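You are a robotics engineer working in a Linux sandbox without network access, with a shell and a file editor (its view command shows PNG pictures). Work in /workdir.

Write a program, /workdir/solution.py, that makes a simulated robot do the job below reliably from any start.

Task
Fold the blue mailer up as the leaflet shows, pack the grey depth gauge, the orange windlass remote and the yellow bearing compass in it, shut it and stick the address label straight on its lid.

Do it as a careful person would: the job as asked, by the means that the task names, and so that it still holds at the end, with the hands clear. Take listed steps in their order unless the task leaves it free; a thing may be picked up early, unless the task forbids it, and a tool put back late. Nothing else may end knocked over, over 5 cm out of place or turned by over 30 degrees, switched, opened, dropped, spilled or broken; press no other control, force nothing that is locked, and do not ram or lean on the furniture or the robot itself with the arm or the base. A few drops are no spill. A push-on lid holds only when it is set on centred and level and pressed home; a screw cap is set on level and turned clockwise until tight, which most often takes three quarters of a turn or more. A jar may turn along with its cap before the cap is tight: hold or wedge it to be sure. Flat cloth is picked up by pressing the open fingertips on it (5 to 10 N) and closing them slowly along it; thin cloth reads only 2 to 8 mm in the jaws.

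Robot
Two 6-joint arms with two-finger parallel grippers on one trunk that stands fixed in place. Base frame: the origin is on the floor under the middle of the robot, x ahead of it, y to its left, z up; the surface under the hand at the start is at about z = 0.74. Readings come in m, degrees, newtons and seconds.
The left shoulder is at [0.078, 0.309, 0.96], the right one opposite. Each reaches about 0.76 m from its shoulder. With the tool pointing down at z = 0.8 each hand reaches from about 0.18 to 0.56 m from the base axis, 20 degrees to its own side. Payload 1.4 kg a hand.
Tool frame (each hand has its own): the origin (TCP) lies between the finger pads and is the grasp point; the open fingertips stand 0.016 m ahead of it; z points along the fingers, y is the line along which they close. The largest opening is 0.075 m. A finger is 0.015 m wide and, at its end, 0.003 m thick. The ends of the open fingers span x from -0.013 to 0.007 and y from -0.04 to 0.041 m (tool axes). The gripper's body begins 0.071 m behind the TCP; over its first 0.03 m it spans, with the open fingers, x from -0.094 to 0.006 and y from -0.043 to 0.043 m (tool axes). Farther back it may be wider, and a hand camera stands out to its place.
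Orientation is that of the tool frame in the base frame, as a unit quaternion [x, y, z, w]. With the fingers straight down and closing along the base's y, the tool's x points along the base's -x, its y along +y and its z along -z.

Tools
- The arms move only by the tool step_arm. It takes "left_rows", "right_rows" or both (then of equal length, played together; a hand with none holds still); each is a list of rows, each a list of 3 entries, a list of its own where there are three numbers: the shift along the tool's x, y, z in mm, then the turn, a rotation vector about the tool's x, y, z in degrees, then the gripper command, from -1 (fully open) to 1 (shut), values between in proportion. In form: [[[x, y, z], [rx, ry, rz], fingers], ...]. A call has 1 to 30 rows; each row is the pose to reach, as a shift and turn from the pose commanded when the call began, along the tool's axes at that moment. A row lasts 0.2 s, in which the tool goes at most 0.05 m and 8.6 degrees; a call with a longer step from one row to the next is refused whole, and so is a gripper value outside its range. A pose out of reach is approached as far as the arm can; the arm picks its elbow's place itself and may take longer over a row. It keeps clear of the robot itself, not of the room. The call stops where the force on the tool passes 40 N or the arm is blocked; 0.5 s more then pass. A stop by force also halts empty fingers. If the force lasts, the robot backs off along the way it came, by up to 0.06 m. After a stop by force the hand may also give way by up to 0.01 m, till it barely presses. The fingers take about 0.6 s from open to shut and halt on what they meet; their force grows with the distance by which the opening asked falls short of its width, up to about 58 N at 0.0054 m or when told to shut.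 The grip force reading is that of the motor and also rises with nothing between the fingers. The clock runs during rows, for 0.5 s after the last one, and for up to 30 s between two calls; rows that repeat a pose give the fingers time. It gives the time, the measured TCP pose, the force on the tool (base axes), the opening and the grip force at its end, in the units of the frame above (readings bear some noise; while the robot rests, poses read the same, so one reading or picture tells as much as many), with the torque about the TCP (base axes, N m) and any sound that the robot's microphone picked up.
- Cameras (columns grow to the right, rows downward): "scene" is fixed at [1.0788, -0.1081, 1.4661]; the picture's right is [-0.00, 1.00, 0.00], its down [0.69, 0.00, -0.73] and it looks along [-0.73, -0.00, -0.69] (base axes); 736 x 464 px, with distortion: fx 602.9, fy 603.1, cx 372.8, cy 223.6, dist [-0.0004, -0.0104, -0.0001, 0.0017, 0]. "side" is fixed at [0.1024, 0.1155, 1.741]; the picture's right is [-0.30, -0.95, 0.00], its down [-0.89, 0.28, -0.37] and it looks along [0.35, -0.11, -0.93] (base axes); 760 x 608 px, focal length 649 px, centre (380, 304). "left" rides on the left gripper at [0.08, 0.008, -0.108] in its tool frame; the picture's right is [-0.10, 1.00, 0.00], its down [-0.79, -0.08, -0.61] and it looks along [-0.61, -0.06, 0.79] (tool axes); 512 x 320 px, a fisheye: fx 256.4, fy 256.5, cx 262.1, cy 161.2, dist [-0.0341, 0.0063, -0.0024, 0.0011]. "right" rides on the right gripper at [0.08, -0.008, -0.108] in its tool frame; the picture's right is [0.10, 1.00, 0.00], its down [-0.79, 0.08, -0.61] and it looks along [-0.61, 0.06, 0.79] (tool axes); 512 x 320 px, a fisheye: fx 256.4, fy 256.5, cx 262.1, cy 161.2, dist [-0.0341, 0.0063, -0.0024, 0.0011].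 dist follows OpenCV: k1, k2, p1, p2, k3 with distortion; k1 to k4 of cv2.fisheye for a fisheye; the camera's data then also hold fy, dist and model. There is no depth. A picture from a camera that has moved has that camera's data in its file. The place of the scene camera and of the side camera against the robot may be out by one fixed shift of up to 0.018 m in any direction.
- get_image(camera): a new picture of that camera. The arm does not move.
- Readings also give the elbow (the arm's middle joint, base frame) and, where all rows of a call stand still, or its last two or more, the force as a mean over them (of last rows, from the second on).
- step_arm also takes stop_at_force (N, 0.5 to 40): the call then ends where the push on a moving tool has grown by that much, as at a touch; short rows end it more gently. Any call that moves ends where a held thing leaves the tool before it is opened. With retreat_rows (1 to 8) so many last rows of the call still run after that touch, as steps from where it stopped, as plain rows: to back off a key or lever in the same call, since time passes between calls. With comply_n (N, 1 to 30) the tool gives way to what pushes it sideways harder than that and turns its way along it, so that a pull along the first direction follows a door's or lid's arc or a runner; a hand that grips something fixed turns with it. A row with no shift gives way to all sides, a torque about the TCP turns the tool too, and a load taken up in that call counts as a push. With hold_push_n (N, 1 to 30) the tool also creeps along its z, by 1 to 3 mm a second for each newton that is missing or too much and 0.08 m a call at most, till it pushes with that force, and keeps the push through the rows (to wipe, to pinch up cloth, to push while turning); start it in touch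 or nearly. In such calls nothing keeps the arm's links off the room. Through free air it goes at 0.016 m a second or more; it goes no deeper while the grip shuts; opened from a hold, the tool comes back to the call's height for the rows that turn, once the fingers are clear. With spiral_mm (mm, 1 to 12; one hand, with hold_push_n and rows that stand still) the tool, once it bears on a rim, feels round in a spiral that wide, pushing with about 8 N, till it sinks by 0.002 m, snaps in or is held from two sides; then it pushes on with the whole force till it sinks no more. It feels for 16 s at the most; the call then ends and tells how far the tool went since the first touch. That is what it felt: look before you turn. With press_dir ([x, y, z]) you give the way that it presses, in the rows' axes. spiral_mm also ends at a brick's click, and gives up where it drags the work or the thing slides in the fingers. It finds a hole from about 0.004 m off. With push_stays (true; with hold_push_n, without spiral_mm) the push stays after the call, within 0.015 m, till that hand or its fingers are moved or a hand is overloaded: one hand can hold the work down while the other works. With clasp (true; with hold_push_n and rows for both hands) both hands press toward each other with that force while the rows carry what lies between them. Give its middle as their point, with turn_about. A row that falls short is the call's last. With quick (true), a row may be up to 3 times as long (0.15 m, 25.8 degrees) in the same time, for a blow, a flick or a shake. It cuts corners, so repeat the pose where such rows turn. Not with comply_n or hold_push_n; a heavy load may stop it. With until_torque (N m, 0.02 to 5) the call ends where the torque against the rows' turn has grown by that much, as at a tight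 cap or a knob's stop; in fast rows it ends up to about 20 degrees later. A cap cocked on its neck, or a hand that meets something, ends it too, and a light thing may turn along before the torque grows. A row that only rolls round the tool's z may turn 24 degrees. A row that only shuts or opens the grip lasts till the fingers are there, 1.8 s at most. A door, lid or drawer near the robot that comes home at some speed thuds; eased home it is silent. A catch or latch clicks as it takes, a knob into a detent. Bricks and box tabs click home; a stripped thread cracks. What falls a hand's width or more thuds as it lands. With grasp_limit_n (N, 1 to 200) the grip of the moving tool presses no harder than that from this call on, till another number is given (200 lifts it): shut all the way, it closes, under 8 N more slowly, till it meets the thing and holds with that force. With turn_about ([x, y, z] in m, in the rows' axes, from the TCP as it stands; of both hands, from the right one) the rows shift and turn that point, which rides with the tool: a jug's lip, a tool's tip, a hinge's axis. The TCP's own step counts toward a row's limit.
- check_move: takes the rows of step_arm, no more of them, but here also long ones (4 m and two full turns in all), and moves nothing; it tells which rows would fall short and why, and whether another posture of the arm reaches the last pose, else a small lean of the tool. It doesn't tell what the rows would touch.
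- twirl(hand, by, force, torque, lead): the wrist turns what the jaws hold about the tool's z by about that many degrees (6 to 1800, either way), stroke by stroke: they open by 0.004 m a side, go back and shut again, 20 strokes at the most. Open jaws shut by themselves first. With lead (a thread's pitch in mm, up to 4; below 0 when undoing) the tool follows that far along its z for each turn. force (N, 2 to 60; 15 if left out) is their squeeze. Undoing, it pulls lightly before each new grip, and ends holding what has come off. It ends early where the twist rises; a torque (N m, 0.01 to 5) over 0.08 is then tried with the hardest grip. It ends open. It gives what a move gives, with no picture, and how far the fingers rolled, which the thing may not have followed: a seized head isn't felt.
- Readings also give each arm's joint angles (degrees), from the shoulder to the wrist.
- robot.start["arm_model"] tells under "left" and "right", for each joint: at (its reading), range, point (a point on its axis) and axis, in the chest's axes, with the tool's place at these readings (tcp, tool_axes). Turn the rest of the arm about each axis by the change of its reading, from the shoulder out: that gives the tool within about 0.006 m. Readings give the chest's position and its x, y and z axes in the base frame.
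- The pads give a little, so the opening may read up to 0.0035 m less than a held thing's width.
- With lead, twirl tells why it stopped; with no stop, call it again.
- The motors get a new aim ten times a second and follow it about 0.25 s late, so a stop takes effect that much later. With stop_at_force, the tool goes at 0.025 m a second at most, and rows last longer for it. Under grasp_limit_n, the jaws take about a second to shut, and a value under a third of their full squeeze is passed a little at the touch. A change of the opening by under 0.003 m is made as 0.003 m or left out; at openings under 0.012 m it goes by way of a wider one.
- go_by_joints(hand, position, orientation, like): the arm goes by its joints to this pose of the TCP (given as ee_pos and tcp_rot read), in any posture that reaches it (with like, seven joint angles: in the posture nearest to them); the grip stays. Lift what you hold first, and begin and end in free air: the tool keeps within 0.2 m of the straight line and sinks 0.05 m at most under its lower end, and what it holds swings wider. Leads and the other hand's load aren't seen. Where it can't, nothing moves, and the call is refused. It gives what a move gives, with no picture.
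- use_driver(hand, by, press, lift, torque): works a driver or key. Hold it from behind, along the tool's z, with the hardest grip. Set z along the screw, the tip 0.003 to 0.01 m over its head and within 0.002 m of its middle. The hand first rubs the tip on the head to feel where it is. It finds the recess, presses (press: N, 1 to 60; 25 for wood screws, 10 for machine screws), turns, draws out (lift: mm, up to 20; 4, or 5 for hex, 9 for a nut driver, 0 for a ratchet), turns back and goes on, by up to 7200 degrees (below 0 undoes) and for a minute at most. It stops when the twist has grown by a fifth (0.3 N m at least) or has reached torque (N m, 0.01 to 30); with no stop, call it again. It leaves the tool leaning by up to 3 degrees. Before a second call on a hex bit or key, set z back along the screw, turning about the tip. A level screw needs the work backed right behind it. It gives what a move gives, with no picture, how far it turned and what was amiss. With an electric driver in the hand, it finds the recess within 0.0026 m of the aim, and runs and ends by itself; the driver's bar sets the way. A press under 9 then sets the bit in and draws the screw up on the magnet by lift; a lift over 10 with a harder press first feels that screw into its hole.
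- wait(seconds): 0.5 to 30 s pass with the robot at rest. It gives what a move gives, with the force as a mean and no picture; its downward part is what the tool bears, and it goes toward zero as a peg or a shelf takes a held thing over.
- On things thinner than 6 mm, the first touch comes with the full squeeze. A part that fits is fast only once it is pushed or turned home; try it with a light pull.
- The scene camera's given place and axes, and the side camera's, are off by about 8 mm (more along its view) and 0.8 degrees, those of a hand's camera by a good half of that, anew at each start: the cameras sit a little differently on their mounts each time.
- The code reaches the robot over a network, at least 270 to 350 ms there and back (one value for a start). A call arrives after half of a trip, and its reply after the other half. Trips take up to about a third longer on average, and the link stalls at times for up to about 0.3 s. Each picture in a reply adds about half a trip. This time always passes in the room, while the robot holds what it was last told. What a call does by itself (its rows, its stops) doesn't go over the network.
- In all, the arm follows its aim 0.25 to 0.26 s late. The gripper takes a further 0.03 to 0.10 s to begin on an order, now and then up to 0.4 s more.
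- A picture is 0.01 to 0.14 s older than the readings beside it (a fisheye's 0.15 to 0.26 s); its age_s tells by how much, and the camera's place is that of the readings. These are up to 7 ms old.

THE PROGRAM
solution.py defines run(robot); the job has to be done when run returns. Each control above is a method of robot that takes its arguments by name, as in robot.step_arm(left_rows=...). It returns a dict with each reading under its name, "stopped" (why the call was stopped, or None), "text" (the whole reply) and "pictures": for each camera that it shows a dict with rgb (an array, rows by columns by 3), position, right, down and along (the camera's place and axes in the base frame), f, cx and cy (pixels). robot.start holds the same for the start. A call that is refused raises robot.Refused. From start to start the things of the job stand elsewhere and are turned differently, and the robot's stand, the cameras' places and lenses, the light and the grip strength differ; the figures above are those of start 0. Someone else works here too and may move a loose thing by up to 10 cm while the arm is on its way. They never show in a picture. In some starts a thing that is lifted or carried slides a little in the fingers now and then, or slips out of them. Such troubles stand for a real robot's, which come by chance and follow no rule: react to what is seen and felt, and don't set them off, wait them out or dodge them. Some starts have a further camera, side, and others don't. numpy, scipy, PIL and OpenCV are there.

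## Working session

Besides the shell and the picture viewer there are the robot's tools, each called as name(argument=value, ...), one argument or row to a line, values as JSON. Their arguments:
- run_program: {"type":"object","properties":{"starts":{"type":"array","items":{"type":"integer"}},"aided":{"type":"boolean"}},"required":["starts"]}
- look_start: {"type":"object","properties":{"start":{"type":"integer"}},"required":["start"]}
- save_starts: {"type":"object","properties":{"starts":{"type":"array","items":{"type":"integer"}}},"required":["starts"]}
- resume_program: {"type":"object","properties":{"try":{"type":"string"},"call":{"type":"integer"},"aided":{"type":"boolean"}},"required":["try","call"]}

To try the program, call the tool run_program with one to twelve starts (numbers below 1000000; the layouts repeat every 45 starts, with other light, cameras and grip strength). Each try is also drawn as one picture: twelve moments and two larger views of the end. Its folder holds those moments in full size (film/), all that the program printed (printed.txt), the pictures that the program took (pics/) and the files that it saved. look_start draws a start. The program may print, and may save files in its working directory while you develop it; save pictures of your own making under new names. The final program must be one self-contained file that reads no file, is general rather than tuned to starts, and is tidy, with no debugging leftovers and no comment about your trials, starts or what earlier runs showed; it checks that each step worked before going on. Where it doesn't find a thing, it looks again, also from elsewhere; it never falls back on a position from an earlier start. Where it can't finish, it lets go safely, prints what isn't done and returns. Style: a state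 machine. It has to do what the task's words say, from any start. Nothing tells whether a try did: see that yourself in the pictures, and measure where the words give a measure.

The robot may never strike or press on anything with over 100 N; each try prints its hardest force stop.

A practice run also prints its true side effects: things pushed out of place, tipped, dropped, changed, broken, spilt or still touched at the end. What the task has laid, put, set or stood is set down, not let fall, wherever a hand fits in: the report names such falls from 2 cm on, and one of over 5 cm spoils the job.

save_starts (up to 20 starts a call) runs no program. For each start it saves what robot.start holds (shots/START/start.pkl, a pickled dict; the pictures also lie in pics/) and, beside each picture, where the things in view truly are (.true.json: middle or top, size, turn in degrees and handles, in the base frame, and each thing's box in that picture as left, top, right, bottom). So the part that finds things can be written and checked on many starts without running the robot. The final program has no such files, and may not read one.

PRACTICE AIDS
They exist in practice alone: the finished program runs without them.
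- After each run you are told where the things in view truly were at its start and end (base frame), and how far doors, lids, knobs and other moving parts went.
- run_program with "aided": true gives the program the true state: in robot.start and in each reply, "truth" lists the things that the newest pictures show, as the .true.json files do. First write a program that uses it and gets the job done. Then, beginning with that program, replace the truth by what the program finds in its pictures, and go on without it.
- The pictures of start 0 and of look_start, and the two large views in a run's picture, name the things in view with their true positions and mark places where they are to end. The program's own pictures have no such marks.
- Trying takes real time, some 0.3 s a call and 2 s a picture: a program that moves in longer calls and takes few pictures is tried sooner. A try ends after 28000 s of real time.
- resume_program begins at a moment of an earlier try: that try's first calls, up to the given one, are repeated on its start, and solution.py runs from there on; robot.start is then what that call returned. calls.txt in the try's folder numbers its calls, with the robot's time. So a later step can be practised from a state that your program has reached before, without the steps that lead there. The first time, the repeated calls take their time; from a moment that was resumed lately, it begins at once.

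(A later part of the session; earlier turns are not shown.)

```bash
cd /workdir; ls -la dev; wc -l dev/p*.py dev/x_dev.py
```

```text
total 220
drwxr-xr-x 2 agent agent 4096 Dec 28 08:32 .
drwxr-xr-x 9 agent agent 4096 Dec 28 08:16 ..
-rw-r--r-- 1 agent agent 1404 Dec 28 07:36 avg.py
-rw-r--r-- 1 agent agent 1086 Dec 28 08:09 dry.py
-rw-r--r-- 1 agent agent  808 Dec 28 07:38 e1.py
-rw-r--r-- 1 agent agent 1938 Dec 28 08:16 e10.py
-rw-r--r-- 1 agent agent  288 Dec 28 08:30 e11.py
-rw-r--r-- 1 agent agent  882 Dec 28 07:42 e2.py
-rw-r--r-- 1 agent agent 1123 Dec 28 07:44 e3.py
-rw-r--r-- 1 agent agent 1035 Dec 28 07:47 e4.py
-rw-r--r-- 1 agent agent 2567 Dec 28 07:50 e5.py
-rw-r--r-- 1 agent agent 2227 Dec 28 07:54 e6.py
-rw-r--r-- 1 agent agent 1254 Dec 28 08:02 e7.py
-rw-r--r-- 1 agent agent 1758 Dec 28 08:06 e8.py
-rw-r--r-- 1 agent agent 1279 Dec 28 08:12 e9.py
-rw-r--r-- 1 agent agent 1746 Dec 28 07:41 errfit.py
-rw-r--r-- 1 agent agent 2231 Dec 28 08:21 errfit2.py
-rw-r--r-- 1 agent agent 1306 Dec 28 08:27 errfit3.py
-rw-r--r-- 1 agent agent 3685 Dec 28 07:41 flatfit.py
-rw-r--r-- 1 agent agent  809 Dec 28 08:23 fric.py
-rw-r--r-- 1 agent agent 1365 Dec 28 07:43 gm.py
-rw-r--r-- 1 agent agent  705 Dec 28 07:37 k0.py
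-rw-r--r-- 1 agent agent  533 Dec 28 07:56 kb.py
-rw-r--r-- 1 agent agent  688 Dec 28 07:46 last.py
-rw-r--r-- 1 agent agent 1232 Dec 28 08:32 lib.py
-rwxr-xr-x 1 agent agent  116 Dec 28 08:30 mk.sh
-rw-r--r-- 1 agent agent  871 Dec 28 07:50 ov.py
-rw-r--r-- 1 agent agent 4723 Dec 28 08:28 p10_base.py
-rw-r--r-- 1 agent agent 1857 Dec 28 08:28 p15_body.py
-rw-r--r-- 1 agent agent 2526 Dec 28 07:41 p20_model.py
-rw-r--r-- 1 agent agent 4280 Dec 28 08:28 p25_view.py
-rw-r--r-- 1 agent agent 9969 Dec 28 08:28 p30_fit.py
-rw-r--r-- 1 agent agent 7412 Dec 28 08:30 p40_arm.py
-rw-r--r-- 1 agent agent 3690 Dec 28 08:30 p42_room.py
-rw-r--r-- 1 agent agent 7405 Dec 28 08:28 p45_eyes.py
-rw-r--r-- 1 agent agent 5983 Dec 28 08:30 p50_work.py
-rw-r--r-- 1 agent agent 2680 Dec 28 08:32 p55_flap.py
-rwxr-xr-x 1 agent agent   63 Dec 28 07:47 pr.sh
-rw-r--r-- 1 agent agent 1102 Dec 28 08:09 srch.py
-rw-r--r-- 1 agent agent  621 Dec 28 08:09 stiff.py
-rw-r--r-- 1 agent agent  832 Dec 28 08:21 sv.py
-rw-r--r-- 1 agent agent 1222 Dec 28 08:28 t_cal.py
-rw-r--r-- 1 agent agent 1818 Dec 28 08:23 tips.py
-rw-r--r-- 1 agent agent 1403 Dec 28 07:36 util.py
-rw-r--r-- 1 agent agent 2802 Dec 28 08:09 x_cal14.py
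-rw-r--r-- 1 agent agent 3902 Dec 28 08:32 x_dev.py
-rw-r--r-- 1 agent agent 3707 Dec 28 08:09 x_rig.py
-rw-r--r-- 1 agent agent  720 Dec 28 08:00 zoom.py
  136 dev/p10_base.py
   46 dev/p15_body.py
   54 dev/p20_model.py
   96 dev/p25_view.py
  186 dev/p30_fit.py
  175 dev/p40_arm.py
   79 dev/p42_room.py
  136 dev/p45_eyes.py
  123 dev/p50_work.py
   60 dev/p55_flap.py
   62 dev/x_dev.py
 1153 total
```

```bash
cd /workdir/dev; cat p10_base.py p15_body.py p20_model.py
```

```text
import math

import cv2
import numpy as np
from scipy.optimize import least_squares
from scipy.spatial.distance import cdist
from scipy.spatial.transform import Rotation


# ---------------------------------------------------------------- rigid motions

def unit(v):
    v = np.asarray(v, float)
    return v / np.linalg.norm(v)


def turn(axis, degrees):
    """Rotation matrix about an axis."""
    return cv2.Rodrigues(unit(axis) * math.radians(degrees))[0]


def frame(rotation=np.eye(3), position=(0, 0, 0)):
    m = np.eye(4)
    m[:3, :3] = rotation
    m[:3, 3] = position
    return m


def shift(x, y, z):
    return frame(position=(x, y, z))


def inverse(m):
    return frame(m[:3, :3].T, -m[:3, :3].T @ m[:3, 3])


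def carry(m, points):
    """The points, moved by the frame m."""
    return np.asarray(points, float) @ m[:3, :3].T + m[:3, 3]


def hinge(point, axis, degrees):
    """A turn about the line through a point."""
    r = turn(axis, degrees)
    return frame(r, np.asarray(point, float) - r @ np.asarray(point, float))


def rotvec(rotation):
    return Rotation.from_matrix(rotation).as_rotvec()


def small_motion(six):
    """Frame from a shift and a rotation vector."""
    return frame(cv2.Rodrigues(np.asarray(six[3:6], float))[0], six[:3])


def blend(a, b, t):
    r = a[:3, :3] @ cv2.Rodrigues(rotvec(a[:3, :3].T @ b[:3, :3]) * t)[0]
    return frame(r, a[:3, 3] + t * (b[:3, 3] - a[:3, 3]))


def apart(a, b):
    """Distance (m) and angle (degrees) between two frames."""
    return (float(np.linalg.norm(a[:3, 3] - b[:3, 3])),
            math.degrees(np.linalg.norm(rotvec(a[:3, :3].T @ b[:3, :3]))))


X, Y, Z = np.eye(3)

# ---------------------------------------------------------------- the arms

SIDE = {'left': 1, 'right': -1}
UPPER_ARM, FOREARM, WRIST = 0.264, (0.245, 0.06), 0.074
TOOL = frame([[0, 0, 1], [0, 1, 0], [-1, 0, 0]], (0.1663, 0, -0.044))
LINKS = (shift(0, 0, 0), shift(0.02, 0, 0), shift(0, 0, UPPER_ARM), shift(FOREARM[0], 0, FOREARM[1]),
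         shift(WRIST, 0, 0), shift(0, 0, 0))
JOINT_AXES = (Z, Y, Y, Y, Z, X)
JOINT_PLANES = ((0, 1), (2, 0), (2, 0), (2, 0), (0, 1), (1, 2))
JOINT_LOW = np.array([-148, -88, -88, -88, -88, -118.0])
JOINT_HIGH = np.array([148, 118, 85, 88, 88, 118.0])
OPEN = 0.075


class Linkage:
    """The joints and links of one arm; stand is how far its shoulder is off its nominal place."""

    def __init__(self, hand, stand=np.eye(4)):
        self.shoulder = shift(0.06, 0.3 * SIDE[hand], 0.96) @ stand

    def frames(self, q):
        """Frames after each joint, and last that of the tool."""
        m, frames = self.shoulder, []
        for link, (i, j), angle in zip(LINKS, JOINT_PLANES, np.radians(q)):
            joint, c, s = link.copy(), math.cos(angle), math.sin(angle)
            joint[i, i], joint[i, j], joint[j, i], joint[j, j] = c, -s, s, c
            m = m @ joint
            frames.append(m)
        return frames + [m @ TOOL]

    def tool(self, q):
        return self.frames(q)[-1]

    def solve(self, tool):
        """Joint angles for a tool pose, and how many degrees they keep from the arm's limits."""
        wrist = inverse(self.shoulder) @ tool @ inverse(TOOL)
        dx, dy, dz = wrist[:3, 3]
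        yaw = math.atan2(dy, dx)
        r = turn(Z, -math.degrees(yaw)) @ wrist[:3, :3]
        sway = math.asin(max(-1.0, min(1.0, r[1, 0])))
        pitch = math.atan2(-r[2, 0], r[0, 0])
        if pitch < -math.pi / 2:
            pitch += 2 * math.pi
        roll = math.atan2(-r[1, 2], r[1, 1])
        out, up = math.hypot(dx, dy) - 0.02 - WRIST * math.cos(pitch), dz + WRIST * math.sin(pitch)
        forearm, span = math.hypot(*FOREARM), math.hypot(out, up)
        reach = UPPER_ARM + forearm
        d = max(0.05, min(span, reach - 1e-6))
        lift = math.acos((UPPER_ARM ** 2 + d * d - forearm ** 2) / (2 * UPPER_ARM * d))
        bend = math.acos((UPPER_ARM ** 2 + forearm ** 2 - d * d) / (2 * UPPER_ARM * forearm))
        shoulder = math.atan2(out, up) - lift
        elbow = math.pi / 2 - bend + math.atan2(FOREARM[1], FOREARM[0])
        q = np.degrees([yaw, shoulder, elbow, pitch - shoulder - elbow, sway, roll])
        return q, min(joint_margin(q), (reach - 0.006 - span) * 500)

    def balls(self, q, opening):
        """The hand and the arm as balls in the base frame; the fingers come first."""
        frames = self.frames(q)
        return np.vstack([moved_balls(frames[-1], hand_balls(opening))] + [moved_balls(frames[k], b) for k, b in ARM])


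def joint_margin(q):
    return float(min((q - JOINT_LOW).min(), (JOINT_HIGH - q).min()))


def pose_of(hand, reading):
    return frame(Rotation.from_quat(reading[hand + '_tcp_rot']).as_matrix(), reading[hand + '_ee_pos'])


def row_of_balls(a, b, radius, count):
    return [(*p, radius) for p in np.linspace(a, b, count)]


def finger_balls():
    """One finger as balls (x, y, z, radius) in the tool frame, its inner face at y = 0."""
    balls = []
    for z, half in ((0.014, 0.002), (0.009, 0.0022), (0.002, 0.0026), (-0.007, 0.0032), (-0.018, 0.0045),
                    (-0.03, 0.007), (-0.044, 0.01), (-0.058, 0.012)):
        heel = -0.006 - (0.016 - z) if z > -0.04 else -0.075 if z > -0.05 else -0.094
        balls += row_of_balls((0.007 - half, half, z), (heel + 1.4 * half, half, z), half,
                              2 + int((0.007 - heel) / 0.022))
    return np.array(balls)


FINGER = finger_balls()
PALM = np.array(
    [(x, y, -0.078, 0.014) for x in (-0.082, -0.056, -0.032, -0.006) for y in (-0.031, 0, 0.031)]
    + row_of_balls((-0.044, 0, -0.105), (-0.044, 0, -0.175), 0.032, 4)
    + [(-0.083, 0, -0.102, 0.018), (0.088, 0, -0.117, 0.022)]
    + row_of_balls((0, 0, -0.125), (0.06, 0, -0.118), 0.01, 4))
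ARM = ((1, np.array(row_of_balls((0, 0, 0), (0, 0, UPPER_ARM), 0.045, 6))),
       (2, np.array(row_of_balls((0.04, 0, 0.055), (0.21, 0, 0.06), 0.042, 5) + [(0.245, 0, 0.06, 0.048)])),
       (3, np.array([(0.074, 0, 0.06, 0.04), (0.035, 0, 0.05, 0.036)])))
HAND = 2 * len(FINGER) + len(PALM)
BASE = np.array([(0.0325, 0, 0.84), (0.1325, 0.43, 0.025)])


def moved_balls(m, balls):
    return np.c_[carry(m, balls[:, :3]), balls[:, 3]]


def hand_balls(opening):
    finger = FINGER + (0, opening / 2, 0, 0)
    return np.vstack([finger, finger * (1, -1, 1, 1), PALM])


def ball_gap(a, b):
    return float((cdist(a[:, :3], b[:, :3]) - a[:, None, 3] - b[None, :, 3]).min())


def box_gap(balls, middle, half):
    outside = np.maximum(abs(balls[:, :3] - middle) - half, 0)
    return float((np.linalg.norm(outside, axis=1) - balls[:, 3]).min())


# ---------------------------------------------------------------- the mailer
# Its own frame lies on the table under the middle of the floor panel: u (x) points to the
# back wall, v (y) to the left. Outlines are in mm, for the flat blank.

TABLE = 0.74
CARD = 0.003


def mirrored(half):
    return list(half) + [(u, -v) for u, v in reversed(half)]


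def mailer_panels():
    """name: (parent, point on the crease, crease axis, outline)"""
    tuck = [(248.4, 87.5), (286, 87.5), (294.4, 85.8), (301.6, 81), (306.3, 74), (308, 65.5)]
    panels = {
        'floor': (None, (0, 0), Z, mirrored([(-61.5, 103.3), (61.5, 103.3)])),
        'front': ('floor', (-61.5, 0), Y, mirrored([(-128.3, 100), (-61.5, 100)])),
        'back': ('floor', (61.5, 0), -Y, mirrored([(61.5, 100), (128.5, 100)])),
        'lid': ('back', (128.5, 0), -Y, mirrored([(128.5, 92), (248.4, 92)])),
        'tuck': ('lid', (248.4, 0), -Y, mirrored(tuck)),
    }
    ear = [(65, 100), (65, 155), (67.5, 157.5), (111, 157.5), (124, 133), (126.3, 100)]
    wing = [(130, 92), (133.5, 105), (144, 121), (161, 136.5), (182, 150.5), (221, 150.5), (241, 92)]
    for name, s in SIDE.items():
        for part, parent, crease, outline in (
                ('front ear', 'front', 100, [(-u, v) for u, v in ear]),
                ('back ear', 'back', 100, ear),
                ('outer', 'floor', 103.3, [(-63, 103.3), (-63, 170.3), (63, 170.3), (63, 103.3)]),
                ('top', name + ' outer', 170.3, [(-59, 170.3), (-59, 177.1), (59, 177.1), (59, 170.3)]),
                ('inner', name + ' top', 177.1, [(-58.5, 177.1), (-56.5, 242.5), (56.5, 242.5), (58.5, 177.1)]),
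                ('wing', 'lid', 92, wing)):
            panels[name + ' ' + part] = (parent, (0, s * crease), s * X, [(u, s * v) for u, v in outline])
    result = {}
    for name, (parent, point, axis, outline) in panels.items():
        outline = np.array(outline, float) / 1000
        if cv2.contourArea(outline.astype(np.float32), oriented=True) < 0:
            outline = outline[::-1]
        result[name] = (parent, np.array([point[0] / 1000, point[1] / 1000, CARD / 2]), axis, outline)
    return result


PANELS = mailer_panels()
NAMES = list(PANELS)


def panel_frames(place, folds):
    """For each panel the frame that takes it from the flat blank to where it is."""
    frames = {}
    for name, (parent, point, axis, _) in PANELS.items():
        frames[name] = place if parent is None else frames[parent] @ hinge(point, axis, folds.get(name, 0))
    return frames
```

```bash
cd /workdir/dev; cat p40_arm.py p55_flap.py x_dev.py
```

```text
# ---------------------------------------------------------------- moving the arms

STIFFNESS = np.radians([80, 80, 80, 10, 10, 10.0])
FRICTION = np.array([0.16, 0.38, 0.25, 0.24, 0.26, 0.22])
SLACK = np.array([0.15, 0.15, 0.2, 0.25, 0.2, 0.25])
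SAG = np.array([0, 0.05, 0.08, 0.45, 0.28, 0])
LINK_MASSES = ((1, 1.2, (0, 0, 0.13)), (2, 0.98, (0.12, 0, 0.05)), (3, 0.47, (0.06, 0, 0.05)),
               (4, 0.36, (0.03, 0, 0)), (5, 0.6, (0.08, 0, 0)))


class Setback(Exception):
    """A step did not go as it should."""


def joint_twists(frames):
    return np.array([twist(m[:3, 3], m[:3, :3] @ axis) for m, axis in zip(frames, JOINT_AXES)]).T


def gravity_torque(frames):
    twists, torque = joint_twists(frames), np.zeros(6)
    for link, mass, centre in LINK_MASSES:
        weight = -9.81 * mass * Z
        torque[:link + 1] += wrench(carry(frames[link], centre), weight) @ twists[:, :link + 1]
    return torque


class Step:
    """A true pose of the tool with its opening, and the force that the point `at` is to exert there."""

    def __init__(self, pose, opening, force=None, at=None):
        self.pose, self.opening, self.force = pose, opening, force
        self.at = carry(pose, (0, 0, 0.016)) if at is None else at

    def yielding(self, frames):
        """How far each joint's aim has to lie beyond its place for the force."""
        if self.force is None:
            return np.zeros(6)
        return wrench(self.at, self.force) @ joint_twists(frames) / STIFFNESS


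class Arm:
    """One arm: what it was last told, and how its readings relate to where it truly is."""

    def __init__(self, hand, reading):
        self.hand = hand
        self.nominal, self.true = Linkage(hand), Linkage(hand)
        self.read(reading)
        self.aim, self.grip = self.reading.copy(), self.opening
        self.errors = np.array([np.zeros(6), SAG])
        self.mount = np.eye(4)
        self.seen, self.trim, self.heading, self.load = np.zeros((4, 6))
        self.goal = self.reading.copy()

    def read(self, reading):
        self.reading = self.nominal.solve(pose_of(self.hand, reading))[0]
        self.opening = reading[self.hand + '_opening']
        self.squeeze = reading[self.hand + '_grasp_force']
        self.force = np.array(reading[self.hand + '_ft_force'])

    def error_terms(self, q):
        """What a joint's error grows with: nothing, and the weight on it."""
        return np.array([np.ones(6), gravity_torque(self.nominal.frames(q))])

    def error(self, q):
        return (self.errors * self.error_terms(q)).sum(0) + self.seen

    @property
    def rough(self):
        """The joints' errors in a usual posture."""
        return self.errors[0] + self.errors[1] * (0, 6, 4, 0.3, 0, 0)

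    @property
    def joints(self):
        return self.reading + self.error(self.reading)

    @property
    def pose(self):
        return self.true.tool(self.joints)

    @property
    def meant(self):
        """The true pose that the arm was last sent to."""
        return self.pose_at(self.goal)

    def pose_at(self, q):
        return self.true.tool(q + self.error(q))

    def balls(self):
        return self.true.balls(self.joints, self.opening)

    def reading_for(self, pose):
        q = self.true.solve(pose)[0]
        return q - self.error(q - self.rough)

    def row(self, goal, load, opening):
        """The aim that brings the joints to goal against their friction and a load."""
        self.heading = np.where(abs(goal - self.goal) > 0.02, np.sign(goal - self.goal), self.heading)
        self.goal, self.load = goal, load
        return np.clip(goal + load + self.trim + FRICTION * self.heading, JOINT_LOW + 0.3, JOINT_HIGH - 0.3), opening

    def resync(self):
        self.aim, self.goal = self.reading.copy(), self.reading.copy()
        self.heading, self.load = np.zeros((2, 6))


class Motion:
    """Plays steps on the robot and keeps both arms' state."""

    def __init__(self, robot):
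        self.robot, self.reply = robot, robot.start
        self.arms = {hand: Arm(hand, robot.start) for hand in SIDE}

    def take(self, reply):
        self.reply = reply
        for arm in self.arms.values():
            arm.read(reply)

    def rows_for(self, paths, speed, rate):
        rows = {hand: [] for hand in paths}
        for k in range(max(len(path) for path in paths.values())):
            legs, count = {}, 1
            for hand, path in paths.items():
                arm, step = self.arms[hand], path[min(k, len(path) - 1)]
                goal = arm.reading_for(step.pose)
                load = step.yielding(arm.true.frames(goal + arm.rough))
                legs[hand] = (arm.goal, goal, arm.load, load, step.opening)
                for extra, most, most_turn in ((0, speed, rate), (1, 0.035, 6.5)):
                    poses = [arm.nominal.tool((arm.goal + extra * arm.load) * (1 - t) + (goal + extra * load) * t)
                             for t in np.linspace(0, 1, 5)]
                    way, angle = 4 * np.max([apart(a, b) for a, b in zip(poses, poses[1:])], axis=0)
                    count = max(count, math.ceil(max(way / most, angle / most_turn) - 0.01))
            for hand, (a, b, load_a, load_b, opening) in legs.items():
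                for t in np.arange(1, count + 1) / count:
                    rows[hand].append(self.arms[hand].row(a + t * (b - a), load_a + t * (load_b - load_a), opening))
        return rows

    def play(self, paths, speed=0.03, rate=6.5, **options):
        """Goes through the steps of one or both hands; speed (m) and rate (degrees) are the most for one row."""
        rows = self.rows_for(paths, speed, rate)
        for k in range(0, len(next(iter(rows.values()))), 30):
            call = {}
            for hand, aims in rows.items():
                arm = self.arms[hand]
                back = inverse(arm.nominal.tool(arm.aim))
                moves = [(back @ arm.nominal.tool(q), opening) for q, opening in aims[k:k + 30]]
                call[hand + '_rows'] = [[(m[:3, 3] * 1000).tolist(), np.degrees(rotvec(m[:3, :3])).tolist(),
                                         float(np.clip(1 - 2 * opening / OPEN, -1, 1))] for m, opening in moves]
                arm.aim, arm.grip = aims[k:k + 30][-1]
            self.take(self.robot.step_arm(**call, **options))
            short = 'out of reach' in self.reply['text']
            if self.reply['stopped'] or short:
                for hand in rows:
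                    self.arms[hand].resync()
                raise Setback(self.reply['stopped'] or 'the arm fell short of a pose')

    def move(self, hand, steps, **options):
        self.play({hand: steps if isinstance(steps, list) else [steps]}, **options)

    def settle(self, hands, within=0.0012):
        """In free air: takes up what the joints still lack of their goal."""
        for attempt in range(3):
            paths = {}
            for hand in hands:
                arm = self.arms[hand]
                pose, (way, angle) = arm.meant, apart(arm.pose, arm.meant)
                lack = arm.goal - arm.reading
                if way > within or angle > 0.6:
                    arm.trim = np.clip(arm.trim + 0.8 * lack, -2, 2)
                    arm.goal = np.where(abs(lack) > 0.08, arm.reading, arm.goal)
                    paths[hand] = [Step(pose, arm.grip)]
            if not paths:
                return
            self.play(paths)


# ---------------------------------------------------------------- flaps

TIP = 0.0158


class Crease:
    """A panel's crease, at a point along it: x runs out along the unfolded panel, z up from its parent."""

    def __init__(self, mailer, name, along=0.0):
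        parent, point, axis, outline = PANELS[name]
        out = np.cross(Z, axis)
        middle = np.r_[outline.mean(0), 0]
        if name.endswith(('ear', 'wing')):
            point = point + X * middle[0]
        self.name, self.angle = name, mailer.folds[name]
        self.frame = mailer.panel(parent) @ frame(np.array([out, -axis, Z]).T, point + abs(axis) * along)
        self.length = float(((outline - point[:2]) @ out[:2]).max())

    def at(self, angle):
        """The frame that rides on the panel when it is folded by this angle."""
        return self.frame @ frame(turn(-Y, angle))

    def point(self, angle, out, up=0.0):
        return carry(self.at(angle), (out, 0, up))


def tool_at(rotation, point, tool_point=(0, 0, TIP)):
    """The tool pose that puts a point of the tool at a place."""
    return frame(rotation, point - rotation @ np.asarray(tool_point, float))


def corner(lean):
    """The x of the fingertip's corner that leads when the tool leans about its y."""
    return 0.0005 - 0.0055 * math.tanh(lean / 3)


def edge_pinch(crease, flip, lean, top, press=17):
    """Steps that lift a flat flap: one fingertip bears down at its crease while the other squeezes its edge."""
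    down, inner = -crease.frame[:3, 2], crease.length - 0.068

    def step(angle, opening, height=0.0, force=0, share=0.0, told=None):
        rotation = crease.at(angle)[:3, :3] @ leaning(-90 * flip, 0, lean)
        foot = crease.point(0, inner, CARD / 2 + height)
        pose = tool_at(rotation, foot, (corner(lean), -flip * opening / 2, TIP))
        return Step(pose, told or opening, down * force, foot + share * opening * crease.frame[:3, 0])

    gripped = crease.length - inner
    return ([step(-2.3, OPEN, 0.015)],
            [step(-2.3, OPEN), step(-2.3, OPEN, 0, press, 0.13)],
            [step(-2.3, gripped, 0, press, 0.13, 0.04)] * 3,
            [step(angle, gripped, 0, press, 0, 0.04) for angle in np.linspace(-1, top - 2, 12)],
            [step(top - 2, OPEN, 0, press / 2), step(top - 2, OPEN), step(top - 2, OPEN, 0.04)])


def face_grip(crease, angle, flip, opening, depth=0.022, lean=0, skew=0, force=None):
    """The step that has the flap between the pads when it is folded by this angle."""
    rotation = crease.at(angle + skew - 90)[:3, :3] @ leaning(-90 * flip, 0, lean)
    return Step(tool_at(rotation, crease.point(angle, crease.length - depth)), opening, force)


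# ---- development harness
import pickle, glob, os, time
np.set_printoptions(precision=3,suppress=True,linewidth=200)
class Spy:
    def __init__(s,robot,n=0): s.r=robot; s.n=n; s.truth=robot.start.get('truth') or []; s.log=[]; s.job=None; s.tag=''
    def __getattr__(s,k):
        a=getattr(s.r,k)
        if k in('start','Refused') or not callable(a): return a
        def f(**kw):
            r=a(**kw); s.n+=1; s.truth=r.get('truth') or s.truth
            if k=='get_image' and s.job:
                j=s.job; s.log.append(dict(n=s.n,tag=s.tag,cam=kw['camera'],pic=r['pictures'][kw['camera']],truth=s.truth,state=freeze(j)))
            elif r.get('stopped') or 'out of reach' in r.get('text',''): print('  !!',s.n,r.get('stopped'),[l[:150] for l in r['text'].split('\n') if not l.startswith(('left_','right_','chest','time'))])
            return r
        return f
def freeze(j):
    def plain(o):
        if isinstance(o,dict): return {k:plain(v) for k,v in o.items() if k not in('robot','pictures','truth','arm_model')}
        if isinstance(o,(list,tuple)): return type(o)(plain(v) for v in o)
        if type(o).__name__ in('Arm','Motion','Eyes','Room','Mailer','Linkage','Job','Workplace','Thing','Label') or o is j: return dict(__cls=type(o).__name__,**plain({k:v for k,v in o.__dict__.items() if not(k=='arms' and o is not j)}))
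        if isinstance(o,np.ndarray): return o.copy()
        return o
    return plain(j)
def thaw(d,robot,cls=None):
    def build(o):
        if isinstance(o,dict) and '__cls' in o:
            x=object.__new__(cls if o is d and cls else globals()[o['__cls']]); x.__dict__.update({k:build(v) for k,v in o.items() if k!='__cls'}); return x
        if isinstance(o,dict): return {k:build(v) for k,v in o.items()}
        if isinstance(o,(list,tuple)): return type(o)(build(v) for v in o)
        return o.copy() if isinstance(o,np.ndarray) else o
    j=build(d); j.motion.arms=j.eyes.arms=j.arms; j.motion.robot=j.eyes.robot=robot
    return j
SHORT=lambda n:n.replace('blue mailer ','').replace('lid wing','wing').replace('wall top','top').replace(' wall','').replace('lid tuck','tuck').replace('tuck flap','tuck')
def true_folds(j): return {SHORT(t['name']):t['now'] for t in j.motion.robot.truth if 'now' in t}
def brief(F): return ' '.join('%s=%.0f'%(k.replace('right ','R').replace('left ','L').replace(' ear','E'),v) for k,v in F.items() if abs(v)>=1.5)
def say(j,tag,h=None):
    s=''
    if h:
        a=j.arms[h]; P=inverse(j.mailer.place)@a.pose
        s='%s tip %s op %.1f sq %.0f F %s'%(h[0],(carry(P,(0,0,0.016))*1000).round(1),a.opening*1000,a.squeeze,(j.mailer.place[:3,:3].T@a.force).round())
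    m=[t for t in j.motion.robot.truth if t['name']=='blue mailer']
    print(j.motion.robot.n,tag,s,'|',brief(true_folds(j)),'|',*((m[0]['centre'],m[0]['yaw']+90,m[0]['tilt']) if m else ()))
def checkpoint(j,name):
    pickle.dump((j.motion.robot.n,freeze(j)),open('cp_%s.pkl'%name,'wb')); print('CHECKPOINT',name,j.motion.robot.n,'t',j.motion.reply['time'])
def begin(robot,cls,resume=None):
    spy=Spy(robot)
    if resume:
        spy.n,d=pickle.load(open(glob.glob('/workdir/runs/%s*/cp_%s.pkl'%resume)[0],'rb')); j=thaw(d,spy,cls)
    else: j=cls(spy)
    spy.job=j; return j
def finish(j): pickle.dump(j.motion.robot.log,open('log.pkl','wb'))
def score(j,h,steps):
    a=j.arms[h]; o=j.posture(OTHER[h]); m=g=z=d=99
    for s in steps:
        q=a.reading_for(s.pose); P=Posture(a,q,s.opening,s.yielding(a.true.frames(q+a.rough)))
        m=min(m,P.margin,a.true.solve(s.pose)[1]+3); g=min(g,j.room.gap(P)); d=min(d,P.gap(o)); b=P.balls[np.r_[8:29,37:len(P.balls)]]; z=min(z,(b[:,2]-b[:,3]).min()-TABLE)
    return 'ik %.0f room %.0f other %.0f table %.0f'%(m,g*1000,d*1000,z*1000)
def load(run,name):
    class R: start={}
    n,d=pickle.load(open(glob.glob('/workdir/runs/%s*/cp_%s.pkl'%(run,name))[0],'rb')); return thaw(d,Spy(R(),n))
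```

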